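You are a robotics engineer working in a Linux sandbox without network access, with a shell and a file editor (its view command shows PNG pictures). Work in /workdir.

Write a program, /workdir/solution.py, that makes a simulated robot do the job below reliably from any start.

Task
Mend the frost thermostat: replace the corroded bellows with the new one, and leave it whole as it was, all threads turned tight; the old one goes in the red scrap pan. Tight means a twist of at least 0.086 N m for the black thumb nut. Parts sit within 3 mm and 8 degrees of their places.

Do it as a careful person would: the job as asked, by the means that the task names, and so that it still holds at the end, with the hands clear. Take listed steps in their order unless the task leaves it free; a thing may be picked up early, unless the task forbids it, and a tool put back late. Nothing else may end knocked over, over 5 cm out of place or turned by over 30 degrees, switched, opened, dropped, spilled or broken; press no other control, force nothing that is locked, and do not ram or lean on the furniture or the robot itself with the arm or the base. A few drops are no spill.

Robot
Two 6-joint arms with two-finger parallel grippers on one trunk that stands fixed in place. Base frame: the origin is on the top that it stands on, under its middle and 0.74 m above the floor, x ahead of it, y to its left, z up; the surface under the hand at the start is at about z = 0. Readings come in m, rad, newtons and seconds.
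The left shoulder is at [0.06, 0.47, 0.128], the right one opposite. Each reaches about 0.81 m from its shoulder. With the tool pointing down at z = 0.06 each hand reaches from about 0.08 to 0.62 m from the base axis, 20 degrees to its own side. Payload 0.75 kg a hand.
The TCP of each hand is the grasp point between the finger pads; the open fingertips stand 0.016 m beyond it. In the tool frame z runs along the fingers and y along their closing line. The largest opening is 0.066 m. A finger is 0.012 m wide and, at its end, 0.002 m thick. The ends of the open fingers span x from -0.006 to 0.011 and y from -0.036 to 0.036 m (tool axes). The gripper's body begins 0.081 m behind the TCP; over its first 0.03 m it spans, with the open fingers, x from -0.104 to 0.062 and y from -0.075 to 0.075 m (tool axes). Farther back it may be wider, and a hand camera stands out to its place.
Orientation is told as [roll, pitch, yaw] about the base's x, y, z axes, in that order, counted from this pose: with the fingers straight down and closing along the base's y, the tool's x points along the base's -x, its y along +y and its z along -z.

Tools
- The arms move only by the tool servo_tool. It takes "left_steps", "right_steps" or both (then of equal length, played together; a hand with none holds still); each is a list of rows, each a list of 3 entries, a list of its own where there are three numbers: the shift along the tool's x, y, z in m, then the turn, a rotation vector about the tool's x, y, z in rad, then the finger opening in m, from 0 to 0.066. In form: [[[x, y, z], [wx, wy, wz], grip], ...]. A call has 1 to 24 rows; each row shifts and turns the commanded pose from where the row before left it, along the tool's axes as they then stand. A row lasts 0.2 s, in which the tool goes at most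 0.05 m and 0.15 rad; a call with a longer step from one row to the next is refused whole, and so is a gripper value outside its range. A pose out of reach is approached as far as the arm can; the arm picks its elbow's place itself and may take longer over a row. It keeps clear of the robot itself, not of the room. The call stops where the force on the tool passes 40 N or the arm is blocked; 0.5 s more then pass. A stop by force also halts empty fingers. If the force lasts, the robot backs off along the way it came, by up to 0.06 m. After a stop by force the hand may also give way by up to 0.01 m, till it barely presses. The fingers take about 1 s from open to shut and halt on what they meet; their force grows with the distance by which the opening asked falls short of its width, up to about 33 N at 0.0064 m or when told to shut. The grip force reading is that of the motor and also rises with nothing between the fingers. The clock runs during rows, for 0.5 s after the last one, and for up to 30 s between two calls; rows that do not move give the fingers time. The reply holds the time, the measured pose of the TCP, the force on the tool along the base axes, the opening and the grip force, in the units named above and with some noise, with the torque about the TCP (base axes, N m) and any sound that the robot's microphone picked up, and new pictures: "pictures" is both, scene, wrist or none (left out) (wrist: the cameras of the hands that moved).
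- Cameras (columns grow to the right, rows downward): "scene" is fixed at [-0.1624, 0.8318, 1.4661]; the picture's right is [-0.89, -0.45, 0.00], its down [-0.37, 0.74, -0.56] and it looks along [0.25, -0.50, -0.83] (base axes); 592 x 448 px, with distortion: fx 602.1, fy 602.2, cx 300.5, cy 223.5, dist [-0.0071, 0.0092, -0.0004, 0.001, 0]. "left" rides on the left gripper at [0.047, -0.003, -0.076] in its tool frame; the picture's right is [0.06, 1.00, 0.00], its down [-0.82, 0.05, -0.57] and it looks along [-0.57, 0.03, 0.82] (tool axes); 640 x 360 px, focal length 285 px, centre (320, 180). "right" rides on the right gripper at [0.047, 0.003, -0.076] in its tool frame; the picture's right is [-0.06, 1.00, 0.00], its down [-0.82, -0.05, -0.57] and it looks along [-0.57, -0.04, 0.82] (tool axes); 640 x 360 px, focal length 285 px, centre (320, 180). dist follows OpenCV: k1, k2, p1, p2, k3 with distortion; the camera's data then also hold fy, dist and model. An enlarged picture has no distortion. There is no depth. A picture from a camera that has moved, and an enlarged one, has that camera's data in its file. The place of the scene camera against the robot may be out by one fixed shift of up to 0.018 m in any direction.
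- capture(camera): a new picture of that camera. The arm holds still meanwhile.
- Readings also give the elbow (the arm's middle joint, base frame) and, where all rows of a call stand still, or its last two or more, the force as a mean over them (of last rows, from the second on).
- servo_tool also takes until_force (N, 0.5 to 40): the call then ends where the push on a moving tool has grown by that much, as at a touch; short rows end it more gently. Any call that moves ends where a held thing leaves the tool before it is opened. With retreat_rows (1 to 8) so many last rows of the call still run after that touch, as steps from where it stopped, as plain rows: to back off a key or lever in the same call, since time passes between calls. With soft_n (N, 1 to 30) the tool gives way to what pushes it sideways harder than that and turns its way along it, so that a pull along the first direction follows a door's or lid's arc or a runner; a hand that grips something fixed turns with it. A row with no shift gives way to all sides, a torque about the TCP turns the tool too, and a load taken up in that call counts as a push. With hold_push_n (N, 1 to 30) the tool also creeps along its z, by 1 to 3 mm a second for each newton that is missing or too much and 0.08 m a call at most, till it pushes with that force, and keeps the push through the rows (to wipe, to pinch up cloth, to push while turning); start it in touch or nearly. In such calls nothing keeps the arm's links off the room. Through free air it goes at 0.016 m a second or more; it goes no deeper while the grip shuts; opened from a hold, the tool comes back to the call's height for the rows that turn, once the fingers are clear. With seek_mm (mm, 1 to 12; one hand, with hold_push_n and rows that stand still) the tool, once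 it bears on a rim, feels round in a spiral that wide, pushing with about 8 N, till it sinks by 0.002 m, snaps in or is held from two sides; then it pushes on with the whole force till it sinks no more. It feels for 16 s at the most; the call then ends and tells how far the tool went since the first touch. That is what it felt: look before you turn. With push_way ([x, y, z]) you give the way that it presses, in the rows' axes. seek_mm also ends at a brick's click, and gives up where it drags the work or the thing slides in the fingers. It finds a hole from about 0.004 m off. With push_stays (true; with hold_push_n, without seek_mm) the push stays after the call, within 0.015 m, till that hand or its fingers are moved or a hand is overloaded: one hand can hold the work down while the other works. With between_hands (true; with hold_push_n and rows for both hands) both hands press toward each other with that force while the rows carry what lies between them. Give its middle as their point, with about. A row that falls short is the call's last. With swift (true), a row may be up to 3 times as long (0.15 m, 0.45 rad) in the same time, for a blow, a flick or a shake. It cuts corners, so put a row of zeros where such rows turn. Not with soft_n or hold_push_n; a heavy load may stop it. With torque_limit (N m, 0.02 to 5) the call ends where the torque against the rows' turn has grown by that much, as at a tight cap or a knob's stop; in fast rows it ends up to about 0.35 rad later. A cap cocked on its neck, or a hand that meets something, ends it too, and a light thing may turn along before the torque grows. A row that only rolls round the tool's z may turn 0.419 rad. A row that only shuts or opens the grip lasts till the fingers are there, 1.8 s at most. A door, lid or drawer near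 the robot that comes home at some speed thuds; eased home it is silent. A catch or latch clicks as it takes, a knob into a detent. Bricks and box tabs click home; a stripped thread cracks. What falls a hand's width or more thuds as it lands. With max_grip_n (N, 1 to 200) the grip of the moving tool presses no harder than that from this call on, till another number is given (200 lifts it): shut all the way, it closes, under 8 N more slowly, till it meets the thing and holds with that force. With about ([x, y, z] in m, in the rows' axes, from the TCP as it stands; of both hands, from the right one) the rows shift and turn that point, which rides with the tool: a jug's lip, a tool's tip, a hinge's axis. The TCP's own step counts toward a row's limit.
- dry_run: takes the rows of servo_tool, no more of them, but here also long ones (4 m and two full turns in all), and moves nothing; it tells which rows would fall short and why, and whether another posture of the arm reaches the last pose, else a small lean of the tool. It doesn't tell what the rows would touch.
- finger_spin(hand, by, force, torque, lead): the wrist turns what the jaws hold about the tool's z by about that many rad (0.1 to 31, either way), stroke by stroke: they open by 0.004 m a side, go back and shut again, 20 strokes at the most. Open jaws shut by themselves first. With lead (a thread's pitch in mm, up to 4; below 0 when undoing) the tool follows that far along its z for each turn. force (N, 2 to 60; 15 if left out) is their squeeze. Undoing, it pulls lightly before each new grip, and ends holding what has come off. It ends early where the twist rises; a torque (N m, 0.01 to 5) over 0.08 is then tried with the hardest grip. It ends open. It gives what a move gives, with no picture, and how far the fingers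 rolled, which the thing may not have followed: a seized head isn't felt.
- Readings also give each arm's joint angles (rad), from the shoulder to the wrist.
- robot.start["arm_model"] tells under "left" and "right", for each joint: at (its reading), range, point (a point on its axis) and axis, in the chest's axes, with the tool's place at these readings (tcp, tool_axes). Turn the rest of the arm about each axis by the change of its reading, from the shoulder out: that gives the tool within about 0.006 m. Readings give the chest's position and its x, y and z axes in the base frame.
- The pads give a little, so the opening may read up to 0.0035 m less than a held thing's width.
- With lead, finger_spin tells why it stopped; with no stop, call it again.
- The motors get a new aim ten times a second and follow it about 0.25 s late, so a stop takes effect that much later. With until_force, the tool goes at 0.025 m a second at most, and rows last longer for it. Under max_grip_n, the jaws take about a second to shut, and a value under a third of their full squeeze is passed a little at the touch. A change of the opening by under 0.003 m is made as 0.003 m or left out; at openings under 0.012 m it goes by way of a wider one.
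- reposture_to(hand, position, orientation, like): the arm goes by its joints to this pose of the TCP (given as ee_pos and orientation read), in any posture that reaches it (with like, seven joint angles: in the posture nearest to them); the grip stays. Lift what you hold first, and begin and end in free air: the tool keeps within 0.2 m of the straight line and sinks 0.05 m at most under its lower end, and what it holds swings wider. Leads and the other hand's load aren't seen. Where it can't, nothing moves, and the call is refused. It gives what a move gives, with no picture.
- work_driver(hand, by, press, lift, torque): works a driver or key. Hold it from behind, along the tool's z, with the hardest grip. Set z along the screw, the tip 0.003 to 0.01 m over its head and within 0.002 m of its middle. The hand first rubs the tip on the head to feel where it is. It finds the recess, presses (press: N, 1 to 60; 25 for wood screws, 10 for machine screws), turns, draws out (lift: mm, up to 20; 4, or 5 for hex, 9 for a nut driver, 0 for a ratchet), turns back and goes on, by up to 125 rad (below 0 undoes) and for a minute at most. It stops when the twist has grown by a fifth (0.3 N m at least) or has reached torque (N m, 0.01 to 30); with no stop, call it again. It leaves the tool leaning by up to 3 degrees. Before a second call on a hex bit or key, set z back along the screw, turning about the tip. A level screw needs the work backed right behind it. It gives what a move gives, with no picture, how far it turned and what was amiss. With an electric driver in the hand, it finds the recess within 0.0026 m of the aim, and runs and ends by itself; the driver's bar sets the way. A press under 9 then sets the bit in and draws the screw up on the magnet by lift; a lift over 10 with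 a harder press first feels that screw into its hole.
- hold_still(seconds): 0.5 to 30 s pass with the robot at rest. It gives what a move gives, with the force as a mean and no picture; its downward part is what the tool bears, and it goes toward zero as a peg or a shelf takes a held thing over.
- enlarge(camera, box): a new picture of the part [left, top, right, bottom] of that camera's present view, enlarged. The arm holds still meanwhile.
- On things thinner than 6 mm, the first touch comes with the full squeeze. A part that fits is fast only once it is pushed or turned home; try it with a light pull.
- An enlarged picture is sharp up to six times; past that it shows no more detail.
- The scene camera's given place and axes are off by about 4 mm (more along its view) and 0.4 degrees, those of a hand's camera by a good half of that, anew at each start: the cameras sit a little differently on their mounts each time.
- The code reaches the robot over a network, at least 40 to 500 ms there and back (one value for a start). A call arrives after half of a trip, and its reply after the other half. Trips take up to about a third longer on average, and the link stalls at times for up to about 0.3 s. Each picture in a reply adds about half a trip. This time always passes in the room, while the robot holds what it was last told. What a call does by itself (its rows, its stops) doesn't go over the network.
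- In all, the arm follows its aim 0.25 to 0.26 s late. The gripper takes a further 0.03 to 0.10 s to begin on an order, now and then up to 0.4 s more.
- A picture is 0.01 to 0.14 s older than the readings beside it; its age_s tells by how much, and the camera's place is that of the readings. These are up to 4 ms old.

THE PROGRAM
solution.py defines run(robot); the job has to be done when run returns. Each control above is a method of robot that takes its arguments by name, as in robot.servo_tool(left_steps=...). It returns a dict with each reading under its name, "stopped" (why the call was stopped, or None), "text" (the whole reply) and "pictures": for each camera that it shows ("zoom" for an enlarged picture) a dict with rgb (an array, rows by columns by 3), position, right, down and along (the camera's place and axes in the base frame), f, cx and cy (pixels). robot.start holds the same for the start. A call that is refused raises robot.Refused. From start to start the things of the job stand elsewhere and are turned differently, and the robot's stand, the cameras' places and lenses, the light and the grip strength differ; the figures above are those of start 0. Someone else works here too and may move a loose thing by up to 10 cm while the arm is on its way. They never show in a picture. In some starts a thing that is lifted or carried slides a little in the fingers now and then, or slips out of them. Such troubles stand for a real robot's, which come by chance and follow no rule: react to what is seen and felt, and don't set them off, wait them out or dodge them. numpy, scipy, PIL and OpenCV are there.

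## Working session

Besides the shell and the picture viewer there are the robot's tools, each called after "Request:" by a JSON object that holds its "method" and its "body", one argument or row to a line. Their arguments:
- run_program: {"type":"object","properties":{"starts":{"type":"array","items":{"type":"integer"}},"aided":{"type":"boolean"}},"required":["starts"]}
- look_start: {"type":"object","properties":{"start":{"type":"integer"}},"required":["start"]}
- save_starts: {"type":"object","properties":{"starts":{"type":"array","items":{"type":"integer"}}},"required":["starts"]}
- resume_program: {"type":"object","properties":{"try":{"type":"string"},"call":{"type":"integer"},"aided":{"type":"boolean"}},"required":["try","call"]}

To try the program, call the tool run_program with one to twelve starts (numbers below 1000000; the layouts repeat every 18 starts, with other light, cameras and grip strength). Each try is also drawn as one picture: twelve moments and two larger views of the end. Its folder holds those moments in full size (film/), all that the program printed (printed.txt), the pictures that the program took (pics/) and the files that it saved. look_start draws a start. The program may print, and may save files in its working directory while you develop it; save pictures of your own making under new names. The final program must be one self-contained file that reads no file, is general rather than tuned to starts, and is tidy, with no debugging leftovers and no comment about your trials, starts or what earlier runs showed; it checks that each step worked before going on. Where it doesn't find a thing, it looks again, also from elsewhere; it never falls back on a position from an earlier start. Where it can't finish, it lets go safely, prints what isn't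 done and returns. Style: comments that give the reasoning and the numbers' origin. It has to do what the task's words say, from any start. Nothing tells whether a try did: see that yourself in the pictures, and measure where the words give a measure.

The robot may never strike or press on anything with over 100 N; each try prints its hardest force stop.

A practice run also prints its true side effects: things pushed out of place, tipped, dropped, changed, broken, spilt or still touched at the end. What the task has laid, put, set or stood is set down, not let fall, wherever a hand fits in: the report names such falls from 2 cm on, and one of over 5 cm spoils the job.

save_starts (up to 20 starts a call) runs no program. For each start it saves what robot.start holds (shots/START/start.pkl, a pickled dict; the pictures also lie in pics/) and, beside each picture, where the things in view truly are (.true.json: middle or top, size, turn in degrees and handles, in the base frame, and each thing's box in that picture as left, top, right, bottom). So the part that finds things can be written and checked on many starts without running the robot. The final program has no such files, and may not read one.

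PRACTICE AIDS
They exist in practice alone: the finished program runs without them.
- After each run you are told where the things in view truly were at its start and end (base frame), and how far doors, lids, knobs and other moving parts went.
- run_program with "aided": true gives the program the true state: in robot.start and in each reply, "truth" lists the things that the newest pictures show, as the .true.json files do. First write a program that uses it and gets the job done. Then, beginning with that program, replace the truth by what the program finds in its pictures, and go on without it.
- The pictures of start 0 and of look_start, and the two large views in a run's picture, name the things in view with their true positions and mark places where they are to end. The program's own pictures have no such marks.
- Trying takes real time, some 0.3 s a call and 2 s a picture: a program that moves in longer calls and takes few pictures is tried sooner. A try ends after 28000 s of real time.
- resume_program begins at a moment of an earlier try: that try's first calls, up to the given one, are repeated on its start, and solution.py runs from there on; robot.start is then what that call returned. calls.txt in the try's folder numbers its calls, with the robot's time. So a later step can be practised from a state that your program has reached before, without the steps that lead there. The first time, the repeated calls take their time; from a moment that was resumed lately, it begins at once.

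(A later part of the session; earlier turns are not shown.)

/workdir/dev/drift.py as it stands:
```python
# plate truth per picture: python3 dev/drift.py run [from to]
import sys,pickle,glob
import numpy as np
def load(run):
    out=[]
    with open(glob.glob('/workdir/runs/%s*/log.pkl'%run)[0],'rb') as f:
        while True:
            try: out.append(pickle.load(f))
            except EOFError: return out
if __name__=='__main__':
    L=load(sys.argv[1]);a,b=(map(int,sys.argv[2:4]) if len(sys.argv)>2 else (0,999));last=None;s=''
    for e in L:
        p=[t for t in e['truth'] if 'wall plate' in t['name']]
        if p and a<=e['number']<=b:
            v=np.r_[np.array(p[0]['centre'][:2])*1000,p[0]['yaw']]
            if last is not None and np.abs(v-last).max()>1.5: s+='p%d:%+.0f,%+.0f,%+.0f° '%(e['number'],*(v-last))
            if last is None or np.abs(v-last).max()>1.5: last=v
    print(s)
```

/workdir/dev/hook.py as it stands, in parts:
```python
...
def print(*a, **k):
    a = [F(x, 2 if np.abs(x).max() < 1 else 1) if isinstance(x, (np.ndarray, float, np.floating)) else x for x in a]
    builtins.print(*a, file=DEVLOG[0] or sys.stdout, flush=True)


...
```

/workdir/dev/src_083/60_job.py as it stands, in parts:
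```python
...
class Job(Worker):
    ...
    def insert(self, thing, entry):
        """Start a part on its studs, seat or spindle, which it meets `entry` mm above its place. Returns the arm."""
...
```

```bash
cd /workdir && cat src/10_arm.py src/40_plan.py
```

```text
# ---------------------------------------------------------------- the arms

FINGERS_DOWN = np.diag([-1.0, 1.0, -1.0])
JOINTS = [0, 1, 3, 4, 5, 6]          # the third of the seven listed joints does not move
OPEN = 0.066
# A joint is a spring towards its aim. It slips once it lags by more than BAND, and creeps inside
# that band with the time constant CREEP. All three were measured with slow ramps and steps.
STIFFNESS = np.array([70.0, 220.0, 400.0, 20.0, 60.0, 10.0])            # N m / rad
BAND = np.array([0.25, 1.08, 0.57, 0.18, 0.43, 0.35]) * DEG
CREEP = np.array([13.0, 28.0, 8.5, 30.0, 18.0, 12.0])                   # s
SAG = np.array([0.0, -0.6, 0.0, 0.15, 0.0, 0.0]) * DEG                  # aim - angle of a joint at ease
ROW, STILL = 0.2, (np.zeros(3), np.zeros(3))                            # s; a row that does not move
STRETCH = 0.598          # shoulder to wrist; 0.606 is the straight arm


class Kinematics:
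    def __init__(self, model, chest):
        self.at = np.array(model["at"])[JOINTS]
        self.limits = np.array(model["range"])[JOINTS]
        self.points = apply(chest, np.array(model["point"])[JOINTS])
        axes = np.array(model["axis"])[JOINTS] @ chest[:3, :3].T
        self.axes = axes / np.linalg.norm(axes, axis=1)[:, None]
        self.tool = chest @ pose(Rotation.from_matrix(np.array(model["tool_axes"]).T).as_matrix(), model["tcp"])
        self.roll_sign = np.sign(self.axes[5] @ self.tool[:3, 2])

    def chain(self, q):
        """The tool's pose, and a point on each joint's axis with that axis."""
        R, p, points, axes = np.eye(3), np.zeros(3), [], []
        for axis, point, turn in zip(self.axes, self.points, q - self.at):
            here = R @ point + p
            points.append(here)
            axes.append(R @ axis)
            R = R @ rot(axis * turn)
            p = here - R @ point
        return pose(R, p) @ self.tool, np.array(points), np.array(axes)

    def forward(self, q):
        return self.chain(q)[0]

    def jacobian(self, q):
        T, points, axes = self.chain(q)
        return T, np.c_[np.cross(axes, T[:3, 3] - points), axes].T

    def inverse(self, T, q):
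        for _ in range(30):
            now, J = self.jacobian(q)
            error = gap(now, T)
            if np.abs(error).max() < 1e-6:
                break
            step = np.linalg.solve(J.T @ J + 1e-7 * np.eye(6), J.T @ error)
            q = q + step * min(1.0, 0.3 / (np.abs(step).max() + 1e-12))
        return q

    def to_wrist(self, T):
        """From the shoulder to the wrist's middle, with the tool at T."""
        return apply(T @ inv(self.tool), self.points[4]) - self.points[1]

    def solve(self, T):
        """The angles for pose T with the elbow up and the wrist not flipped over."""
        way, way_at_start = self.to_wrist(T), self.to_wrist(self.tool)
        waist = self.at[0] + self.axes[0, 2] * wrap(np.arctan2(way[1], way[0]) - np.arctan2(way_at_start[1], way_at_start[0]))
        q = np.array([waist, 0.2, 1.3, 0.0, 1.3, 0.0])
        q[5] = self.roll_sign * yaw_of(inv(self.forward(q)) @ T)
        q = self.inverse(T, q)
        return np.r_[q[:5], wrap(q[5])]


class Arm:
    """One arm: steers the soft, sticky joints to where the hand should truly be."""

    def __init__(self, robot, name, start, model):
        self.robot, self.name, self.other = robot, name, None
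        self.kin = Kinematics(model, pose(np.array(start["chest axes"]).T, start["chest position"]))
        self.offset = np.zeros(6)        # true joint angles minus the read ones, learnt from the pictures
        self.opening, self.told_opening, self.hold, self.heard = OPEN, OPEN, None, ""
        self.read(start)
        self.ease, self.seen_at, self.astray = SAG, self.q, True
        self.aim_here()

    def aim_here(self):
        """The commanded pose is now the measured one. Any more ease than posture explains had made up for a wrong aim."""
        self.aim, self.ease_doubt = self.q, np.full(6, (0.5 * DEG) ** 2)
        self.ease = np.clip(self.ease, SAG - 0.6 * DEG, SAG + 0.6 * DEG)

    def read(self, reply):
        name = self.name
        told = pose(Rotation.from_euler("xyz", reply[name + "_orientation"]).as_matrix() @ FINGERS_DOWN,
                    reply[name + "_ee_pos"])
        # Angles are told in steps of 0.1 degrees, the place in steps of 0.1 mm: weigh them so.
        q = np.array(reply[name + "_joint angles"])[JOINTS]
        T, J = self.kin.jacobian(q)
        weight = np.r_[np.full(3, 1 / 0.04e-3), np.full(3, 1 / (0.035 * DEG))]
        A = J * weight[:, None]
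        self.q = q + np.linalg.solve(A.T @ A + np.eye(6) / (0.04 * DEG) ** 2, A.T @ (weight * gap(T, told)))
        self.time = reply["t"]
        self.width = reply[name + "_gripper_width"]
        self.force = np.array(reply[name + "_contact_force"])
        self.torque = np.array(reply[name + "_torque"])

    @property
    def T(self):
        """The true pose of the hand, as far as it is known."""
        return self.kin.forward(self.q + self.offset)

    @property
    def roll_angle(self):
        """The last joint's angle, counted clockwise as seen from above a hand that points down."""
        return self.kin.roll_sign * self.q[5]

    def correct(self, error):
        self.offset = self.offset + error

    def angles_for(self, T, near=None):
        return self.kin.inverse(T, (self.q if near is None else near) + self.offset) - self.offset

    def reach(self, T):
        """The angles for pose T, or None where the arm cannot work well: stretched, at a limit, or with a straight wrist."""
        if not 0.2 < norm(self.kin.to_wrist(T)) < STRETCH:
            return None
        q = self.kin.solve(T) - self.offset
        inside = (np.abs(q - self.kin.limits.mean(1)) < np.ptp(self.kin.limits, axis=1) / 2 - 0.1).all()
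        return q if inside and q[4] > 0.4 and abs(q[3]) < 1.4 else None

    def play(self, steps, aims, **options):
        """One call with these steps, which take the joints' aim through aims. Returns why it ended early, if it did."""
        # A row that only works the fingers lasts till they are there; they go first, so that they drag nothing along.
        fingers = int(self.opening != self.told_opening)
        steps, aims = [STILL] * fingers + steps, [self.aim] * (1 + fingers) + aims
        rows = [[np.asarray(move).tolist(), np.asarray(turn).tolist(), float(self.opening)] for move, turn in steps]
        reply = self.robot.servo_tool(**{self.name + "_steps": rows}, **options)
        self.read(reply)
        self.other.read(reply)
        self.heard += " ".join(line for line in reply["text"].split("\n") if line.startswith("heard"))
        self.told_opening = self.opening
        # A row that would lead into the robot itself is left out, and is the call's last.
        short = re.search(r"as far as the arm can: row (\d+)", reply["text"])
        self.aim = aims[int(short[1]) - 1 if short else -1]
        self.astray |= bool(short)
        # A stop makes the measured pose the commanded one, for both arms; they may have moved on before it is read.
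        for arm in (self, self.other) if reply["stopped"] else ():
            arm.aim_here()
            arm.astray = True
        if "left the tool" in str(reply["stopped"]):
            raise Trouble("something has slipped from the %s hand" % self.name)
        return reply["stopped"] or short and "out of reach"

    def resync(self):
        """Rows are steps from a commanded pose that is never told. In free air, this makes it known again."""
        self.astray, T = False, self.kin.forward(self.q)
        with suppress(self.robot.Refused):
            reply = self.robot.reposture_to(hand=self.name, position=T[:3, 3].tolist(), like=np.insert(self.q, 2, 0).tolist(),
                                            orientation=Rotation.from_matrix(T[:3, :3] @ FINGERS_DOWN).as_euler("xyz").tolist())
            self.aim_here()
            self.read(reply)

    def send(self, aims, free=True, **options):
        """Play one row for each set of joint aims. In free air, learn from the outcome where the joints are at ease."""
        for first in range(0, len(aims), 23):
            part, q, time = [self.aim] + aims[first:first + 23], self.q, self.time
            poses = [self.kin.forward(aim) for aim in part]
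            steps = [inv(A) @ B for A, B in zip(poses, poses[1:])]
            stopped = self.play([(D[:3, 3], rotvec(D[:3, :3])) for D in steps], part[1:], **options)
            if stopped:
                return stopped
            if free:
                self.learn_ease(q, part, self.time - time)
        return None

    def learn_ease(self, q, aims, duration):
        def outcome(ease):
            angle = q
            spans = [max(duration - ROW * len(aims) - 0.1, 0.0)] + [ROW] * (len(aims) - 2) + [0.5]
            for aim, span in zip(aims, spans):
                lag = np.clip(aim - ease - angle, -BAND, BAND)
                angle = aim - ease - lag * np.exp(-span / CREEP)
            return angle
        probe = np.sqrt(self.ease_doubt)
        slope = (outcome(self.ease + probe) - outcome(self.ease - probe)) / (2 * probe)
        self.ease_doubt = self.ease_doubt + (0.02 * DEG) ** 2 + min(0.3 * norm(self.q - q), 0.2) * (1.0 * DEG) ** 2
        noise = (0.04 * DEG) ** 2 + (0.12 * DEG * slope) ** 2
        gain = self.ease_doubt * slope / (self.ease_doubt * slope ** 2 + noise)
        surprise = np.clip(self.q - outcome(self.ease), -1.5 * DEG, 1.5 * DEG)      # more means that something was in the way
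        self.ease = np.clip(self.ease + gain * surprise, SAG - 1.5 * DEG, SAG + 1.5 * DEG)
        self.ease_doubt = self.ease_doubt * (1 - gain * slope)

    def ramp(self, start, end, speed=0.1):
        """Joint aims, one a row, that lead evenly from start to end within the limits of a row."""
        way = [self.kin.forward(q) for q in np.linspace(start, end, 6)]
        step = 5 * np.array([gap(A, B) for A, B in zip(way, way[1:])])
        count = max(np.linalg.norm(step[:, :3], axis=1).max() / (speed * ROW), np.linalg.norm(step[:, 3:], axis=1).max() / 0.135,
                    np.abs(end - start)[:5].max() / 0.1, 1)
        return list(np.linspace(start, end, int(np.ceil(count)) + 1)[1:])

    def stride(self, *targets, speed=0.1, dwell=4, **options):
        """Take the joints through these sets of angles."""
        aims, here = [self.aim], self.q
        for target in np.clip(targets, *(self.kin.limits + [0.04, -0.04]).T):
            change = target - here
            # Lead by most of the friction band for a real move; a tiny one is left to the creep, which
            # cannot overshoot. The shoulder hardly creeps, so it is led sooner.
            lead = np.sign(change) * np.minimum(np.abs(change) * [2, 8, 2, 2, 2, 2], [0.7, 0.88, 0.7, 0.7, 0.7, 0.7] * BAND)
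            first, last = here + self.ease + lead, target + self.ease + lead
            leg = self.ramp(first, last, speed)
            aims += self.ramp(aims[-1], first) + leg if len(leg) > 1 else self.ramp(aims[-1], last)
            here = target
        return self.send(aims[1:] + aims[-1:] * dwell, **options)

    def roll(self, angle, step=0.35, **options):
        """Turn about the tool's z alone; such rows may be longer. Clockwise from above is positive."""
        count = max(int(np.ceil(abs(angle) / step)), 1)
        aims = list(np.linspace(self.aim, self.aim + np.eye(6)[5] * self.kin.roll_sign * angle, count + 1)[1:])
        return self.play([(np.zeros(3), [0, 0, angle / count])] * count + [STILL], aims + aims[-1:], **options)

    def nudge(self, T, **options):
        """A small move, made by the wrist where a slight lean allows it: the wrist sticks least."""
        error = gap(self.T, T)
        lean = norm(error[3:])
        error[3:] *= max(0.0, 1 - 0.3 * DEG / (lean + 1e-9))
        if norm(error[:3]) > 4 * MM or lean > 1.2 * DEG:
            return self.stride(self.angles_for(T), **options)
        weight = np.array([1, 1, 0.5, 0.04, 0.04, 0.08])
        A = self.kin.jacobian(self.q + self.offset)[1] * weight[:, None]
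        reluctance = np.diag([0.1, 0.01, 0.15, 0.03, 0.03, 0.01]) ** 2
        return self.stride(self.q + np.linalg.solve(A.T @ A + reluctance, A.T @ (weight * error)), **options)

    def settle(self, T, within=0.5, tries=6, **options):
        """Bring the hand to pose T, to within so many mm sideways."""
        for _ in range(tries):
            error = gap(self.T, T)
            if norm(error[:2]) < within * MM and abs(error[2]) < (within + 0.4) * MM and norm(error[3:]) < 1.2 * DEG:
                return True
            self.nudge(T, **options)
        return False

    def come_down(self, T, within):
        """Arrive at pose T from above, so that the joints have taken up their slack and will go on straight."""
        aim = T
        for _ in range(4):
            self.stride(self.angles_for(raised(aim, 8)), self.angles_for(aim), speed=0.03, dwell=0, free=False)
            error = gap(self.T, T)
            print("      come_down", error[:3] / MM, error[3:] / DEG)  # DEV
            if norm(error[:2]) < within * MM and abs(error[2]) < 2 * MM and norm(error[3:]) < 0.8 * DEG:
                return
            aim = moved(aim, 0.6 * error)

    def go_on(self, mm):
        """Go on downwards by so many mm."""
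        start = self.T
        aims = [self.aim + self.angles_for(raised(start, -part)) - self.q for part in np.linspace(0, mm, 2 + int(mm / 4))[1:]]
        return self.send(aims + aims[-1:], free=False)

    def rock(self, point, angle):
        """Lean the hand all round about a point, while it presses on as before."""
        pivot, start = pose(None, point), self.T
        leans = [rot(angle * np.array([np.cos(way), np.sin(way), 0])) for way in np.arange(18) * 40 * DEG] + [np.eye(3)] * 2
        return self.send([self.aim + self.angles_for(pivot @ pose(lean) @ inv(pivot) @ start) - self.q for lean in leans], free=False)

    def loaded(self, q, force):
        """The aims with which the hand, held at angles q, exerts this force (base axes)."""
        torque = self.kin.jacobian(q)[1][:3].T @ force
        spring = torque / STIFFNESS
        return q + self.ease + spring + np.clip(3 * spring, -0.85 * BAND, 0.85 * BAND)

    def push(self, force, q=None, speed=0.02):
        aim = self.loaded(self.q if q is None else q, np.asarray(force, float))
        return self.send(self.ramp(self.aim, aim, speed) + [aim] * 2, free=False)

    def grip(self, opening, **options):
        self.opening = opening
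        return self.send([self.aim] * 2, free=False, **options)


# ---------------------------------------------------------------- where a hand can go

def hand_turn(azimuth, tilt):
    """The camera looks towards azimuth; a positive tilt points the fingers that way too."""
    return rot([0, 0, azimuth]) @ rot([0, -tilt, 0]) @ FINGERS_DOWN


class Grip:
    """How a part is taken by two sides: the fingertips end `low` mm above its origin and come from `rise` mm higher.

    A part that has toppled is also taken at the `steep` angles to its axis, with the pads `middle` mm above its origin.
    """

    def __init__(self, width, low, rise, force, azimuths=range(0, 360, 15), tilts=(0, 12, 24, 36, -12), places=(0,), pad=2.5,
                 middle=None, steep=range(52, 183, 13)):
        self.width, self.rise, self.force, self.poses, self.steep = width * MM, rise, force, [], []
        self.opening, self.give, self.centre = min((width + 15) * MM, OPEN), 0.0, 0.0
        for azimuth in azimuths:
            for tilt in tilts:
                for x in places:
                    R = hand_turn(azimuth * DEG, tilt * DEG)
                    place = [x, 0, 0] - R @ [pad, 0, 11]
                    place[2] = low - min(R[2] @ [corner, 0, TIP] for corner in TIP_X)
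                    # An upright hand in the middle of the part holds it best.
                    self.poses.append(((tilt / 30) ** 2 + ((x - places[0]) / 15) ** 2, pose(R, place * MM)))
            for tilt in np.outer(steep, [1, -1]).ravel() if middle else ():
                R = hand_turn(azimuth * DEG, tilt * DEG)
                self.steep.append((3 + abs(tilt) / 8, pose(R, ([0, 0, middle] - R @ [3, 0, TIP - 1.5 - width / 5 * abs(R[2, 0])]) * MM)))

    def by_faces(self, centre, turns=range(0, 360, 15)):
        """Turn it into a grip for a part that lies on its side: across its thickness, whose middle is `centre` mm above its origin."""
        self.centre = centre * MM
        self.poses = [(cost, flat(0, 0, turn * DEG, self.centre) @ pose(rot([np.pi / 2, 0, 0])) @ G) for turn in turns for cost, G in self.poses]
        return self

    @cached_property
    def narrow(self):
        """The same for a part that lies close to something: barely open, also off its middle or higher up, and with less margin."""
        grip = copy(self)
        grip.opening, grip.give = self.width + 6 * MM, 4 * MM
        grip.poses, grip.steep = ([(cost + abs(x) / 4 + back / 4, G @ shift(x, 0, -back)) for cost, G in poses for x in (0, 3, -3) for back in backs]
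                                  for poses, backs in ((self.poses, (0, self.width / MM / 6)), (self.steep, (0,))))
        return grip


class Planner(World):
    def __init__(self, robot, things):
        super().__init__(robot, things)
        for arm in self.arms:
            # An idle hand waits beside its own foot, higher than anything on the table. From there it can look all round.
            x, y, _ = arm.kin.points[1]
            arm.lookouts = [arm.reach(pose(hand_turn(-np.sign(y) * azimuth * DEG, tilt * DEG), (x + 0.14, y - np.sign(y) * 0.13, 0.33)))
                            for azimuth, tilt in ((75, 15), (80, 36), (30, 30), (80, -5), (125, 25))]
            arm.rest = arm.lookouts[0]
            arm.resting = spheres(arm, arm.rest, OPEN)
        self.under_hands = [arm.T[:2, 3] for arm in self.arms]

    def gaps(self, arm, angles, opening, loaded=False, planning=False):
        """The arm's least gap at any of these angles: to the table, to the other arm and to each thing, less their margins.

        A plan may count on the other arm going to rest first, unless that holds something.
        """
        balls = [spheres(arm, q, opening) for q in angles]
        for thing in self.things:
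            if loaded and thing.root is arm:
                skin = apply(inv(arm.T) @ thing.T, thing.skin)
                balls += [np.c_[apply(arm.kin.forward(q + arm.offset), skin), np.zeros(len(skin))] for q in angles]
        balls = np.vstack(balls)
        centres, radii = balls[:, :3], balls[:, 3]
        other = arm.other.resting if planning and arm.other.opening > 0 else spheres(arm.other, arm.other.q, arm.other.width)
        gaps = [(centres[:, 2] - radii).min(), apart(balls, other)]
        for thing in self.things:
            local = apply(inv(thing.T), centres)
            near = (np.linalg.norm(local, axis=1) - radii < thing.extent + 0.04) & (thing.root is not arm)
            gaps.append(min((solid.distance(local[near]) - radii[near]).min(initial=1) for solid in thing.solids) - thing.margin
                        if near.any() else 1)
        return np.array(gaps)

    def strain(self, arm, T, opening, rise, give=0.0):
        """How awkward it is to come down on pose T from `rise` mm above: about 0 to 3, or inf if it cannot be done."""
        angles = [arm.reach(raised(T, rise)) if T[2, 2] < -0.65 else None]
        angles += [None if angles[0] is None else arm.reach(T)]
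        if angles[1] is None or abs(angles[0][5] - angles[1][5]) > 1:
            return np.inf
        gaps = self.gaps(arm, angles + [np.mean(angles, 0)], opening, planning=True)
        if (gaps + np.minimum([0, 0] + [thing.margin for thing in self.things], give)).min() < 0:
            return np.inf
        stretch, q = norm(arm.kin.to_wrist(raised(T, rise))), angles[1]
        return (0.7 * (np.maximum(1 - gaps / (15 * MM), 0) ** 2).sum() + (max(stretch - 0.5, 0) / 0.1) ** 3
                + np.log1p((T[2, 1] / 0.15) ** 2) + 0.3 * q[3] ** 2 + (q[5] / 3) ** 4 + 0.03 * q[5] ** 2 + 2 * max(0.9 - q[4], 0))

    def holds(self, thing, grip, arms=None):
        """The workable ways to take a thing where it is, best first, as (cost, arm, hand pose on the thing)."""
        poses = grip.poses + (grip.steep if tilt_of(thing.T) > 20 * DEG else [])
        ways = [(cost + self.strain(arm, thing.T @ G, grip.opening, grip.rise, grip.give), arm, G)
                for arm in arms or self.arms for cost, G in poses]
        return sorted((way for way in ways if way[0] < np.inf), key=lambda way: way[0])

    def can_take(self, arm, grip, T):
        return any(self.strain(arm, T @ G, grip.opening, grip.rise) < 3 for _, G in grip.poses)

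    def two_holds(self, lower, upper, grip, pull, spare):
        """The best way to hold the lower thing with one hand and then bring the other down on the upper: cost, arm and both poses.

        The hands are to pull the lower thing up against the upper with `pull` newtons. For that the soft joints must
        aim centimetres beyond, and the robot takes no aims at which its hands would meet: these should keep `spare` apart.
        """
        def stages(arm, T, width, force):
            q = arm.reach(T)
            return [spheres(arm, q, width)] + [spheres(arm, arm.loaded(q, [0, 0, part * force]), width) for part in (0.3, 0.65, 1)]

        best = (np.inf, None, None, None)
        for arm in self.arms:
            seconds = [(cost, G, np.vstack([spheres(second, second.reach(raised(upper.T @ G, mm)), grip.opening) for mm in (0, grip.rise)]),
                        stages(second, upper.T @ G, grip.width, -pull)) for cost, second, G in self.holds(upper, grip, [arm.other])]
            for first_cost, _, H in self.holds(lower, lower.grip, [arm]):
                first = stages(arm, lower.T @ H, lower.grip.width, pull)
                for cost, G, coming, second in seconds:
                    room = apart(coming, first[0]) if first_cost + cost < best[0] else 0
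                    if room > 0:
                        lack = max(spare - min(map(apart, first, second)), 0)
                        cost += first_cost + 3 * max(1 - room / (12 * MM), 0) ** 2 + (lack / (10 * MM)) ** 2
                        best = min(best, (cost, arm, H, G), key=lambda way: way[0])
        return best

    def roll_range(self, arm, T, opening):
        """The longest clear stretch of the last joint's turn (clockwise) with the hand upright at T, as its two ends."""
        q = arm.reach(T)
        best, run = [], []
        for roll in np.linspace(*(arm.kin.limits[5] + [0.25, -0.25]), 35) if q is not None else ():
            clear = self.gaps(arm, [np.r_[q[:5], arm.kin.roll_sign * roll]], opening, planning=True).min() >= 0
            run = run + [roll] if clear else []
            best = max(best, run, key=len)
        return (best[0], best[-1]) if best else (0.0, 0.0)

    def best_goal(self, arm, grip, G, goals):
        """The cost and the pose of the best of these goals for a thing that is held by G."""
        return min(((self.strain(arm, goal @ G, grip.opening, grip.rise), goal) for goal in goals), key=lambda way: way[0])

    def room_at(self, thing, T):
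        """The gap that a thing would leave to the others if it stood on the table at T."""
        points = apply(T, thing.skin[::1 + len(thing.skin) // 60] * [1, 1, 0] + [0, 0, 5 * MM])
        return min((solid.distance(apply(inv(other.T), points)).min() - other.margin for other in self.things
                    if other.root not in self.arms and other not in self.family(thing)
                    and norm(other.T[:2, 3] - T[:2, 3]) < other.extent + thing.size + 0.05 for solid in other.solids), default=1)

    def free_spots(self, thing, near, room):
        """Places on the bare table for a thing, nearest first, with room for fingers round it."""
        # It is certain that there is table only under the hands at the start, under what stands on it, and between these.
        feet = [apply(other.T, other.skin)[:, :2] for other in self.things if other.parent is None]
        hull = cv2.convexHull(np.float32(np.vstack(feet + self.under_hands + [arm.kin.points[1, :2] + 0.07 * CUBE[:, :2] for arm in self.arms])))
        line = np.arange(-0.36, 0.361, 0.015)
        spots = np.stack(np.meshgrid(line, line), -1).reshape(-1, 2)
        for spot in spots[np.argsort(np.hypot(*spots.T))] + near:
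            if (cv2.pointPolygonTest(hull, tuple(spot), True) > 0.25 * thing.size
                    and all(norm(spot - arm.kin.points[1, :2]) > 0.14 + thing.size / 2 for arm in self.arms)):
                for turn in (0,) if thing.is_round else (0, 45, -45, 90, -90):
                    T = flat(*spot, yaw_of(thing.T) + turn * DEG)
                    if self.room_at(thing, T) > room:
                        yield T

    def route(self, arm, goal):
        """Angles that lead up, across and down to the goal angles, as low as is clear: what slips then falls least."""
        def at_level(q, level):
            T = arm.kin.forward(q + arm.offset)
            T[2, 3] = max(T[2, 3], level)
            way = arm.kin.to_wrist(T)
            T[:2, 3] -= way[:2] * max(0, 1 - np.sqrt(max(STRETCH ** 2 - way[2] ** 2, 0)) / norm(way[:2]))
            return arm.angles_for(T, q)

        def gaps(*stations):
            angles = [q for a, b in zip(stations, stations[1:])
                      for q in np.linspace(a, b, 2 + int((np.abs(b - a) * [30, 30, 25, 12, 12, 7]).max()))]
            return self.gaps(arm, angles, max(arm.width, arm.opening), True)

        # Margins already cover the tall things; over the rest keep room for the sag of the arm.
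        least = np.minimum(np.minimum(gaps(arm.q, arm.q), gaps(goal, goal)), 0) - 1 * MM
        tall = np.array([False, True] + [thing.margin > 5 * MM for thing in self.things])

        def over(start, end, detour, give):
            tight = least - give * tall
            roomy = np.where(tall, tight, 13 * MM)
            for level in (0, 0.05, 0.07, 0.09, 0.11, 0.135, 0.16, 0.2, 0.25, 0.32):
                a, b = at_level(start, level), at_level(end, level)
                if (gaps(arm.q, start, a) >= tight).all() and (gaps(b, end, goal) >= tight).all():
                    middles = [[], [np.r_[a[:5], b[5]]], [np.r_[b[:5], a[5]]]]
                    if detour:
                        middles = [[np.r_[(part * arm.rest + (1 - part) * q)[:5], roll] for q in (a, b)]
                                   for part in (0.25, 0.6, 1.0) for roll in ((a[5] + b[5]) / 2, a[5], b[5])]
                    yield from ([start, a, *middle, b, end] for middle in middles if (gaps(a, *middle, b) >= roomy).all())

        def sidesteps(q):
            """Where something hangs over the hand, it has to go sideways first; its own side is the likeliest."""
            T = arm.kin.forward(q + arm.offset)
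            home = -arm.kin.to_wrist(T) * [1, 1, 0]
            return [arm.angles_for(pose(None, rot([0, 0, turn * DEG]) @ home * 0.07 / norm(home) + [0, 0, 8 * MM]) @ T, q)
                    for turn in (0, 50, -50, 100, -100)]

        ends = [(arm.q, goal)] + [pair for a, b in zip(sidesteps(arm.q), sidesteps(goal)) for pair in ((a, goal), (arm.q, b), (a, b))]
        # A hand that is hemmed in may use up half of the margins.
        for give, (start, end), detour in product((0, 5 * MM), ends, (False, True)):
            for stations in over(start, end, detour, give):
                return [q for q, before in zip(stations, [arm.q] + stations) if min(norm(q - before), norm(q - goal)) > 0.02] + [goal]
        raise Trouble("there is no clear way for the %s arm" % arm.name)

    def viewpoints(self, arm, point, distance):
        """Angles from which the hand's camera has the point well in view, beyond the fingers; best first."""
        views = []
        for tilt in (0, 20, 40):
            for azimuth in range(0, 360, 30):
                R = hand_turn(azimuth * DEG, tilt * DEG)
                T = pose(R, point - R @ (arm.camera.local[:3, 3] + distance * rot([0, -16 * DEG, 0])[:, 2]))
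                views.append((self.strain(arm, T, OPEN, 1) + tilt / 30, T))
        return [(cost, T) for cost, T in sorted(views, key=lambda view: view[0]) if cost < np.inf]
```

```bash
cd /workdir && cat > dev/when.py <<'E'
# when did a named thing move?  python3 dev/when.py run name
import sys,pickle,glob
sys.path.insert(0,'/workdir/dev')
from drift import load
import numpy as np
last=None
for e in load(sys.argv[1]):
    for t in e['truth']:
        if sys.argv[2] in t['name'] and 'centre' in t:
            p=np.r_[np.array(t['centre'])*1000,t['yaw']]
            if last is None or np.abs(p-last[0]).max()>1.5: print('pic',e['number'],'call',e['call'],p,'seen before at',last and last[1:])
            last=(p,e['number'],e['call'])
E
for a in "083_start720 pan" "083_start730 leaflet" "083_start727 pan" "083_start731 tray"; do echo $a; python3 dev/when.py $a; done; grep -n "MARK" runs/083_start720/dev.txt | tr '\n' ' '; echo; grep -n "MARK" runs/083_start730/dev.txt | tr '\n' ' '
```

```text
083_start720 pan
pic 1 call 5 [ 180. -158.   15.   83.] seen before at None
pic 90 call 415 [ 181. -162.   15.   85.] seen before at (89, 411)
pic 109 call 511 [ 182. -165.   15.   86.] seen before at (108, 503)
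pic 149 call 680 [ 182. -169.   15.   88.] seen before at (148, 674)
083_start730 leaflet
pic 1 call 5 [313.  84. 133. -73.] seen before at None
083_start727 pan
pic 1 call 4 [ 170. -135.   15.  146.] seen before at None
083_start731 tray
pic 1 call 3 [255. 163.  12. -92.] seen before at None
1:MARK 0 call 0 t 0 23:MARK 1 call 7 t 13.3 39:MARK 2 call 31 t 74.4 60:MARK 3 call 64 t 147.3 77:MARK 4 call 97 t 227.6 134:MARK 5 call 230 t 465.8 179:MARK 6 call 339 t 661.8 187:MARK 7 call 353 t 690.5 199:MARK 8 call 370 t 723.0 201:MARK 9 call 370 t 723.0 220:MARK 10 call 393 t 762.0 241:MARK 11 call 415 t 796.7 315:MARK 12 call 543 t 1028.2 374:MARK 13 call 655 t 1236.6 382:MARK 14 call 658 t 1240.5 404:MARK 15 call 686 t 1288.2 432:MARK 16 call 715 t 1336.4 439:MARK 17 call 725 t 1355.9 
1:MARK 0 call 0 t 0 19:MARK 1 call 7 t 13.6 34:MARK 2 call 29 t 69.1 59:MARK 3 call 72 t 182.5 76:MARK 4 call 104 t 258.2 133:MARK 5 call 237 t 502.5 190:MARK 6 call 364 t 734.1 202:MARK 7 call 381 t 771.9 212:MARK 8 call 398 t 806.9 214:MARK 9 call 398 t 806.9 233:MARK 10 call 421 t 848.0 258:MARK 11 call 451 t 900.2 339:MARK 12 call 625 t 1195.9 422:MARK 13 call 776 t 1455.7 430:MARK 14 call 779 t 1461.0 468:MARK 15 call 826 t 1542.6 499:MARK 16 call 856 t 1595.2 506:MARK 17 call 869 t 1621.2 
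```

```bash
cd /workdir && sed -n 20,110p runs/083_start731/dev.txt | cut -c1-220; grep -n -B12 -A12 TROUBLE runs/083_start727/dev.txt | cut -c1-220
```

```text
MARK 1 call 5 t 10.5
STEP 1 see them from close by real 28
   [6] reposture_to None | 
  p4 c8 l thermo 0.99 n=358 d=-19.5,13.9,-5.1 7.7 e -13,-9,-0 1
  p5 c10 l thermo 0.96 n=242 d=-0.5,-8.8,-6.1 2.9 e -13,-8,-0 -1
  p6 c13 l thermo 0.98 n=310 d=3.8,5.7,3.8 1.8 e -10,-8,-0 -2
   [15] reposture_to None | 
  p7 c17 r thermo 0.99 n=249 d=-1.2,5.3,2.9 1.6 e -2,-4,-0 -0
  p8 c19 r thermo 0.98 n=280 d=-4.8,1.8,-2.4 0.2 e 0,-4,-0 -0
  p9 c21 r thermo 0.99 n=232 d=-2.7,-3.3,1.1 0.3 e 2,-2,-0 -0
  p10 c25 l thermo 0.95 n=217 d=-1.7,-4.2,-3.8 0.4 e 3,-3,-0 -0
  p10 c25 l tray FAIL 0.50 n=466 d=0.0,0.0,-0.0 0.0 e -17,19,0 -91
  p10 c25 l tray FAIL 0.50 n=407 d=0.0,0.0,-0.0 0.0 e -17,19,0 -91
   TROUBLE the spares tray is not where it was
     rank spares tray 1.11 0.88 b0.16 t0 258,160,-0 | 1.11 0.88 b0.16 t0 258,160,-0 | 0.60 0.48 b0.10 t0 244,174,0 21
     rank spares tray 1.11 0.88 b0.16 t0 258,160,-0 | 1.11 0.88 b0.16 t0 258,160,-0 | 0.59 0.37 b0.17 t0 248,151,-0 8
     rank spares tray 1.98 0.88 b0.16 t0 258,160,-0 | 1.98 0.88 b0.16 t0 258,160,-0 2
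  p12 c28 l tray 0.88 n=545 d=-0.1,0.1,-0.1 0.1 e 3,-3,-0 180
  p13 c30 l thermo 0.99 n=307 d=0.3,0.7,0.4 0.1 e 3,-3,-0 -0
  p14 c32 l thermo 0.98 n=251 d=0.8,-0.4,0.4 0.1 e 3,-3,-0 -0
  p15 c35 l thermo 0.96 n=305 d=1.1,0.2,0.8 0.2 e 3,-3,-0 -0
  p16 c38 r thermo 0.99 n=247 d=1.0,0.3,0.0 0.2 e 3,-3,0 -0
  p17 c40 r thermo 0.98 n=281 d=-0.2,0.8,-0.2 0.2 e 4,-3,0 -0
  p18 c42 r thermo 0.99 n=233 d=-0.2,-0.6,0.4 0.1 e 4,-3,0 -0
  p19 c46 l thermo 0.95 n=216 d=-1.5,-0.8,-1.6 0.3 e 4,-3,0 -0
  p19 c46 l tray 0.98 n=439 d=0.4,0.5,0.2 0.1 e 4,-3,-0 -180
     rank new bellows 1.11 0.88 b0.18 t0 259,160,5 4
     rank new bellows 1.11 0.88 b0.18 t0 259,160,6 1
     rank new bellows 2.23 0.96 b0.18 t0 259,160,5 1
  p21 c48 l bellow 0.96 n=226 d=0.2,-0.2,-0.5 0.1 e 4,-3,1 92
MARK 2 call 48 t 113.5
STEP 2 take off the knob real 149
  p22 c50 l thermo 0.99 n=293 d=1.4,-1.1,0.3 0.1 e 4,-3,0 -0
   hover -1.3,-5.8,10.5 -1.4,-0.6,-0.1 0.1,-1.6,0.4,0.3,-0.3,-0.4
  p23 c52 l thermo 0.99 n=287 d=0.0,-0.1,-0.1 0.0 e 4,-3,0 0
   hover 3.0,-0.5,4.6 -0.43,-0.35,0.32 -0.0,-1.6,0.1,0.2,-0.2,-0.3
   shut cover 0.0549
  p24 c61 r thermo 0.98 n=254 d=0.4,-0.6,-0.9 0.3 e 5,-3,0 -1
   hover -0.8,0.2,7.2 0.41,-0.57,0.51 0.1,-1.1,-0.5,-0.2,0.1,-0.2
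  p25 c63 r thermo 0.99 n=223 d=0.2,-0.4,-0.3 0.1 e 4,-3,0 -1
   hover 0.56,0.06,0.00 0.35,0.10,-0.60 -0.1,-1.1,-0.2,0.0,-0.3,0.0
   shut knob 0.0300
   pull 6 1.0,-0.3,-12.1 0.5,-2.4,14.8 -0.32 0.03 0.05
   pull 10 -0.9,-2.0,-19.0 -6.3,8.0,16.6 -0.46 0.03 0.05
   [72] servo_tool None | heard: pop
   pull 14 -1.7,-4.4,-9.9 -2.5,4.4,25.0 4.8 0.03 0.05
   [77] servo_tool None | 
   [78] servo_tool None | 
   [79] servo_tool None | 
   TROUBLE the right arm is held up on its way
   [83] servo_tool None | 
   [84] servo_tool None | 
  p26 c87 r knob 0.96 n=203 d=0.8,0.3,0.3 1.3 e 4,-3,1 0
  p26 c87 r thermo 0.81 n=72 d=-1.8,-0.6,-0.2 0.1 e 4,-5,0 -0
   dial 0 0.79 -0.09 1532
     lower -> 1.2,-0.9,0.6 -0.41,0.02,0.20 F -1.3,4.9,13.9
  p27 c91 r thermo 0.81 n=150 d=-0.2,0.2,-0.1 0.3 e 5,-5,0 -0
  p27 c91 r knob 0.99 n=190 d=-0.1,0.1,0.3 0.1 e 5,-4,0 -0
   dial 0 0.85 -0.12 1885
MARK 3 call 91 t 208.8
STEP 3 take off the cover real 346
  p28 c94 l thermo 0.97 n=133 d=-1.7,-1.3,-0.1 0.2 e 4,-3,0 -0
   hover -1.3,1.5,3.9 -0.37,-0.22,0.13 0.2,-1.8,-0.1,0.0,-0.3,-0.1
   shut cover 0.0549
  p29 c104 r thermo 0.81 n=44 d=0.2,-0.7,0.1 0.0 e 4,-3,0 -0
   hover 4.1,-3.5,9.3 0.79,-0.72,-0.23 0.18,-0.82,-0.99,-0.17,0.34,0.30
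  p30 c106 r thermo 0.86 n=35 d=0.1,0.0,0.0 0.1 e 4,-3,0 -0
   hover -0.6,0.1,-1.1 -0.04,-0.18,-0.39 0.33,-0.90,-0.76,-0.24,-0.03,0.48
   shut bridge 0.0044
   [112] servo_tool None | heard: pop
   pull 6 -1.3,5.1,-8.3 -0.6,1.4,17.1 4.1 0.05 0.00
  p31 c121 l cover 0.88 n=98 d=-0.3,-0.7,-0.4 0.6 e 5,-3,1 0
     lower -> 1.9,0.1,1.0 -0.02,-0.42,0.19 F 3.6,-1.3,8.8
  p32 c125 l cover 0.89 n=132 d=-0.1,-0.5,0.7 0.1 e 3,-3,0 -0
MARK 4 call 125 t 295.2
STEP 4 undo one nut real 525
  p33 c128 r thermo 0.97 n=308 d=-0.0,0.2,-0.4 0.3 e 4,-3,-0 -1
   hover 7.9,-4.2,13.6 0.91,-0.38,-0.19 0.1,-0.6,-1.2,-0.1,0.8,-0.3
  p34 c130 r thermo 0.96 n=272 d=-0.3,-0.1,-0.1 0.1 e 4,-3,-0 -1
   hover -0.3,1.2,5.4 0.56,-0.35,-0.24 0.2,-0.9,-1.4,-0.1,1.0,-0.1
  p35 c133 r thermo 0.95 n=397 d=0.9,-0.1,0.2 0.2 e 3,-3,-0 -1
   hover -0.0,-0.3,2.9 0.39,-0.14,-0.19 0.1,-1.1,-1.3,-0.1,0.9,-0.1
   shut thumb nut 0.0139
  p36 c143 r thermo 0.99 n=250 d=-0.2,0.3,0.2 0.2 e 5,-3,-0 -1
   stroke 0.12 -3.3,-5.5,20.0 0.37,-0.20,-0.03 0.3,0.1,19.4 0.0139 strayed -1.1,1.3 -0.14
  p37 c147 r thermo 0.95 n=388 d=0.6,-0.2,0.2 0.1 e 3,-4,-0 -1
   shut thumb nut 0.0139
  p38 c155 r thermo 0.98 n=259 d=0.4,-0.9,-0.1 1.5 e 4,-4,-0 -0
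   stroke 0.98 5.3,6.1,15.9 -0.32,0.23,-0.04 -0.7,-0.1,20.2 0.0139 strayed -1.1,0.8 1.4
  p39 c159 r thermo 0.93 n=442 d=0.0,-0.8,-0.3 0.4 e 4,-3,-0 -1
   shut thumb nut 0.0139
180-  p72 c328 r bridge 0.83 n=190 d=0.0,0.2,-0.2 0.4 e 3,2,-1 0
181-     lower -> 1.2,1.3,-1.6 0.06,-0.11,-0.05 F 2.5,2.9,15.7
182-  p73 c332 r thermo 0.77 n=245 d=-0.1,-1.0,0.1 0.8 e 2,2,-0 1
183-  p73 c332 r bridge 0.95 n=228 d=5.6,-0.0,-1.1 0.4 e 2,2,-1 0
184-MARK 7 call 332 t 773.4
185-STEP 7 put the old bellows in the pan real 1420
186-  p74 c334 r thermo 0.82 n=221 d=0.0,-0.5,0.1 0.1 e 0,2,-0 1
187-   hover 1.4,-0.6,1.5 0.30,0.10,0.00 -0.35,-0.88,-0.96,0.05,0.10,-0.40
188-   shut corroded bellows 0.0371
189-  p75 c342 r bellow 0.96 n=83 d=-0.4,0.5,-1.1 0.1 e 1,2,-1 0
190-  p75 c342 r pan FAIL 0.52 n=248 d=0.0,-0.0,0.0 0.0 e 1,1,0 180
191-  p75 c342 r pan FAIL 0.52 n=248 d=0.0,-0.0,0.0 0.0 e 1,1,0 180
192:   TROUBLE the scrap pan is not where it was
193-     rank scrap pan 1.05 0.93 b0.08 t0 165,-143,0 | 1.05 0.93 b0.08 t0 165,-143,0 | 0.62 0.47 b0.10 t0 164,-131,0 17
194-     rank scrap pan 1.05 0.93 b0.08 t0 164,-144,0 | 1.05 0.93 b0.08 t0 164,-144,0 | 1.03 0.93 b0.07 t0 170,-134,-0 8
195-     rank scrap pan 1.97 0.93 b0.08 t0 164,-144,0 | 1.96 0.93 b0.08 t0 164,-144,0 | 1.92 0.93 b0.07 t0 171,-134,-0 4
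196-  p77 c345 r pan 0.93 n=265 d=-0.2,-0.1,0.3 0.1 e -6,-9,0 89
197-  p78 c347 r bellow 0.96 n=84 d=-0.2,0.2,-0.2 0.9 e 0,1,-1 1
198-  p78 c347 r pan 0.89 n=311 d=0.3,0.0,0.2 0.1 e -6,-10,0 89
199-  p79 c349 r bellow 0.96 n=83 d=-0.0,0.0,-0.2 0.4 e 1,1,-2 0
200-     lower -> -1.8,-0.8,-2.3 -0.23,0.30,0.14 F 0.1,1.2,12.8
201-  p80 c353 r bellow 0.98 n=78 d=1.2,-0.3,-2.7 0.1 e 1,1,-2 1
202-MARK 8 call 353 t 816.0
203-STEP 8 clear the plate real 1482
204-MARK 9 call 353 t 816.0
--
391-      come_down -0.9,-0.4,-3.3 -0.05,0.25,0.19
392-      come_down 0.58,-0.10,-0.47 -0.23,0.08,-0.12
393-  p150 c652 r cover 0.98 n=135 d=-0.1,-0.0,0.1 0.1 e -2,-1,1 1
394-  p150 c652 r thermo 0.90 n=17 d=0.2,0.5,0.0 0.0 e -2,-1,-0 0
395-   insert -0.4,-0.2,5.4 0.26,0.18,0.20 F 0.3,0.4,5.2
396-   [654] servo_tool None | heard: snap
397-   press 6 0.52 -1.2,-0.1,3.5 heard: snap
398-  p151 c657 r thermo 0.95 n=119 d=0.1,-2.0,0.2 0.4 e -1,1,-0 0
399-MARK 15 call 657 t 1458.5
400-STEP 15 put the knob back real 2341
401-  p152 c659 r knob FAIL 0.05 n=188 d=0.0,-0.0,-0.0 0.0 e 11,-50,1 1
402-  p152 c659 r knob FAIL 0.05 n=186 d=0.0,-0.0,-0.0 0.0 e 11,-50,1 1
403:   TROUBLE the knob is not where it was
404-   [663] reposture_to None | 
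405-     rank knob 1.10 0.93 b0.12 t0 383,30,0 | 1.00 0.86 b0.10 t180 378,35,19 | 0.93 0.80 b0.10 t111 375,40,21 52
406-     rank knob 1.10 0.93 b0.12 t0 383,30,0 | 1.00 0.86 b0.10 t180 379,35,19 | 0.95 0.82 b0.10 t111 375,40,21 8
407-     rank knob 2.10 0.95 b0.12 t0 383,29,0 | 2.05 0.97 b0.10 t180 379,34,19 | 1.75 0.91 b0.10 t111 376,39,21 8
408-  p155 c666 l knob 0.95 n=431 d=-0.4,0.8,-0.1 0.3 e -1,0,0 47
409-  p156 c668 l knob 0.99 n=177 d=0.6,1.0,0.8 0.1 e -1,1,0 47
410-   dial -48 0.83 0.57 2069
411-  p157 c671 r knob 0.98 n=217 d=-1.2,-0.8,0.2 0.2 e -2,1,0 -1
412-   dial 0 0.68 -0.12 2078
413-   hover -1.0,1.3,14.3 1.0,-0.4,-0.0 -0.2,-1.3,-0.3,0.3,0.2,-0.2
414-  p158 c673 r knob 0.96 n=207 d=-0.0,0.3,0.3 0.0 e -1,1,0 -1
415-   dial -1 0.63 -0.11 2082
```

```bash
cd /workdir && cat src/25_parts.py; python3 - <<'E'
import sys
sys.path.insert(0,'/workdir/dev')
from drift import load
for n in range(720,738):
    try: L=load('083_start%d'%n)
    except Exception as e: continue
    print(n,[(t['name'],t.get('size'),t['centre'],t['yaw']) for t in L[0]['truth'] if 'pan' in t['name'] or 'tray' in t['name'] or 'wall' in t['name']])
E
python3 dev/mont.py /tmp/m1.jpg 2 0.7 runs/083_start720/v_089_*.jpg runs/083_start720/v_090_*.jpg runs/083_start720/v_149_*.jpg runs/083_start727/v_075_*.jpg runs/083_start727/v_077_*.jpg runs/083_start727/v_078_*.jpg
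```

```text
# ---------------------------------------------------------------- the things of the job
# Sizes in mm, fitted to close pictures of each part. A part's origin is the middle of its underside.

STUDS = (-30, 46)        # along the plate; the terminal block is at its -x end
PITCH, THREAD = 0.8 * MM, 6.05      # an M5 thread; turns from tight to free
AXIS = 8                 # bellows, spindle and knob stand here
PLATE = ([box("black", -61.35, 61.35, -27.55, 27.55, 0.3, 10.3), box("white", -51.75, -38.05, -16.85, 16.85, 10.3, 22)]
         + [disc("grey", 2.5, 22, 22.8, -45, y) for y in (-11, 0, 11)]
         + [solid for x in STUDS for solid in (disc(None, 4.65, 10.3, 32.8, x), disc("white", 4.65, 32.8, 33, x),
                                               disc("white", 2.55, 33, 47.3, x))])
BRIDGE = ([box(None, -47, 47, -12.1, 12.1, 0, 7.8), box("white", -47, 47, -12.1, 12.1, 7.8, 8, (0, 0, 1)),
           box("white", -47, 47, 12.1, 12.2, 0, 8, (0, 1, 0)), box("white", -47, 47, -12.2, -12.1, 0, 8, (0, -1, 0)),
           box("red", -11.75, 11.75, -10.65, 10.65, 8, 15), disc("brass", 5.05, 15, 19.1), disc("brass", 3.1, 19.1, 33.7)]
          + [disc("black", 2.85, 8, 8.05, x - AXIS) for x in STUDS]
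          + [box("brass", x - 2.5, x + 2.5, -15.4, 15.4, 12, 12.3) for x in (-6.15, 6.15)])
NUT = [disc("jet", 7.4, 0.3, 9.6, blur=0.3)]
NEW_BELLOWS = [disc("brass", 19, 6, 19.1), disc("brass", 3.75, 19.1, 20.8), disc("brass", 7.75, 0, 6)]
OLD_BELLOWS = [disc("rust", 19, 6, 19.1), disc(None, 8, 0, 6)]
COVER = [box("white", -61.8, 61.8, -27.9, 27.9, 0, 47), disc("black", 4.5, 47, 47.05, AXIS)]
KNOB = [disc("grey", 21.3, 0, 2.2, blur=1), disc("grey", 15.3, 2.2, 18.5, blur=0.4), disc("white", 12, 18.5, 19)]
TRAY_FLOOR = 4


def tray(colour, x, y, height):
    """A floor, four walls, and a lip round their top; walls and lip are 4 mm thick."""
    def frame(out, z0, z1):
        return [box(colour, *xs, *ys, z0, z1) for xs, ys in (((-x - out, x + out), (-y - out, 4 - y)), ((-x - out, x + out), (y - 4, y + out)),
                                                             ((-x - out, 4 - x), (-y - out, y + out)), ((x - 4, x + out), (-y - out, y + out)))]

    return [box(colour, -x, x, -y, y, 0, TRAY_FLOOR)] + frame(0, 0, height - 4) + frame(4, height - 4, height)


SPARES_TRAY, SCRAP_PAN = tray("green", 65, 55, 24), tray("red", 70, 60, 30)
# The leaflet is an A3 card that leans back on a prop; its origin is under the card's middle.
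CARD, CARD_PLACE = [box("printed", -210, 210, 0, 2, 0, 297)], pose(rot([-26.5 * DEG, 0, 0]), (0, -66 * MM, 0))
PROP = [box(None, -210, 210, 20, 130, 0, 150)]
# The robot's own middle post, which leans back from a round foot at the origin.
POST_FOOT = [disc(None, 46, 0, 45), disc(None, 42, 45, 75), disc(None, 32, 75, 115)]
POST, POST_PLACE = [disc(None, 23, 0, 650)], pose(rot([0, -17.5 * DEG, 0]), (0, 0, 0.08))Traceback (most recent call last):
  File "<stdin>", line 7, in <module>
KeyError: 'centre'
```

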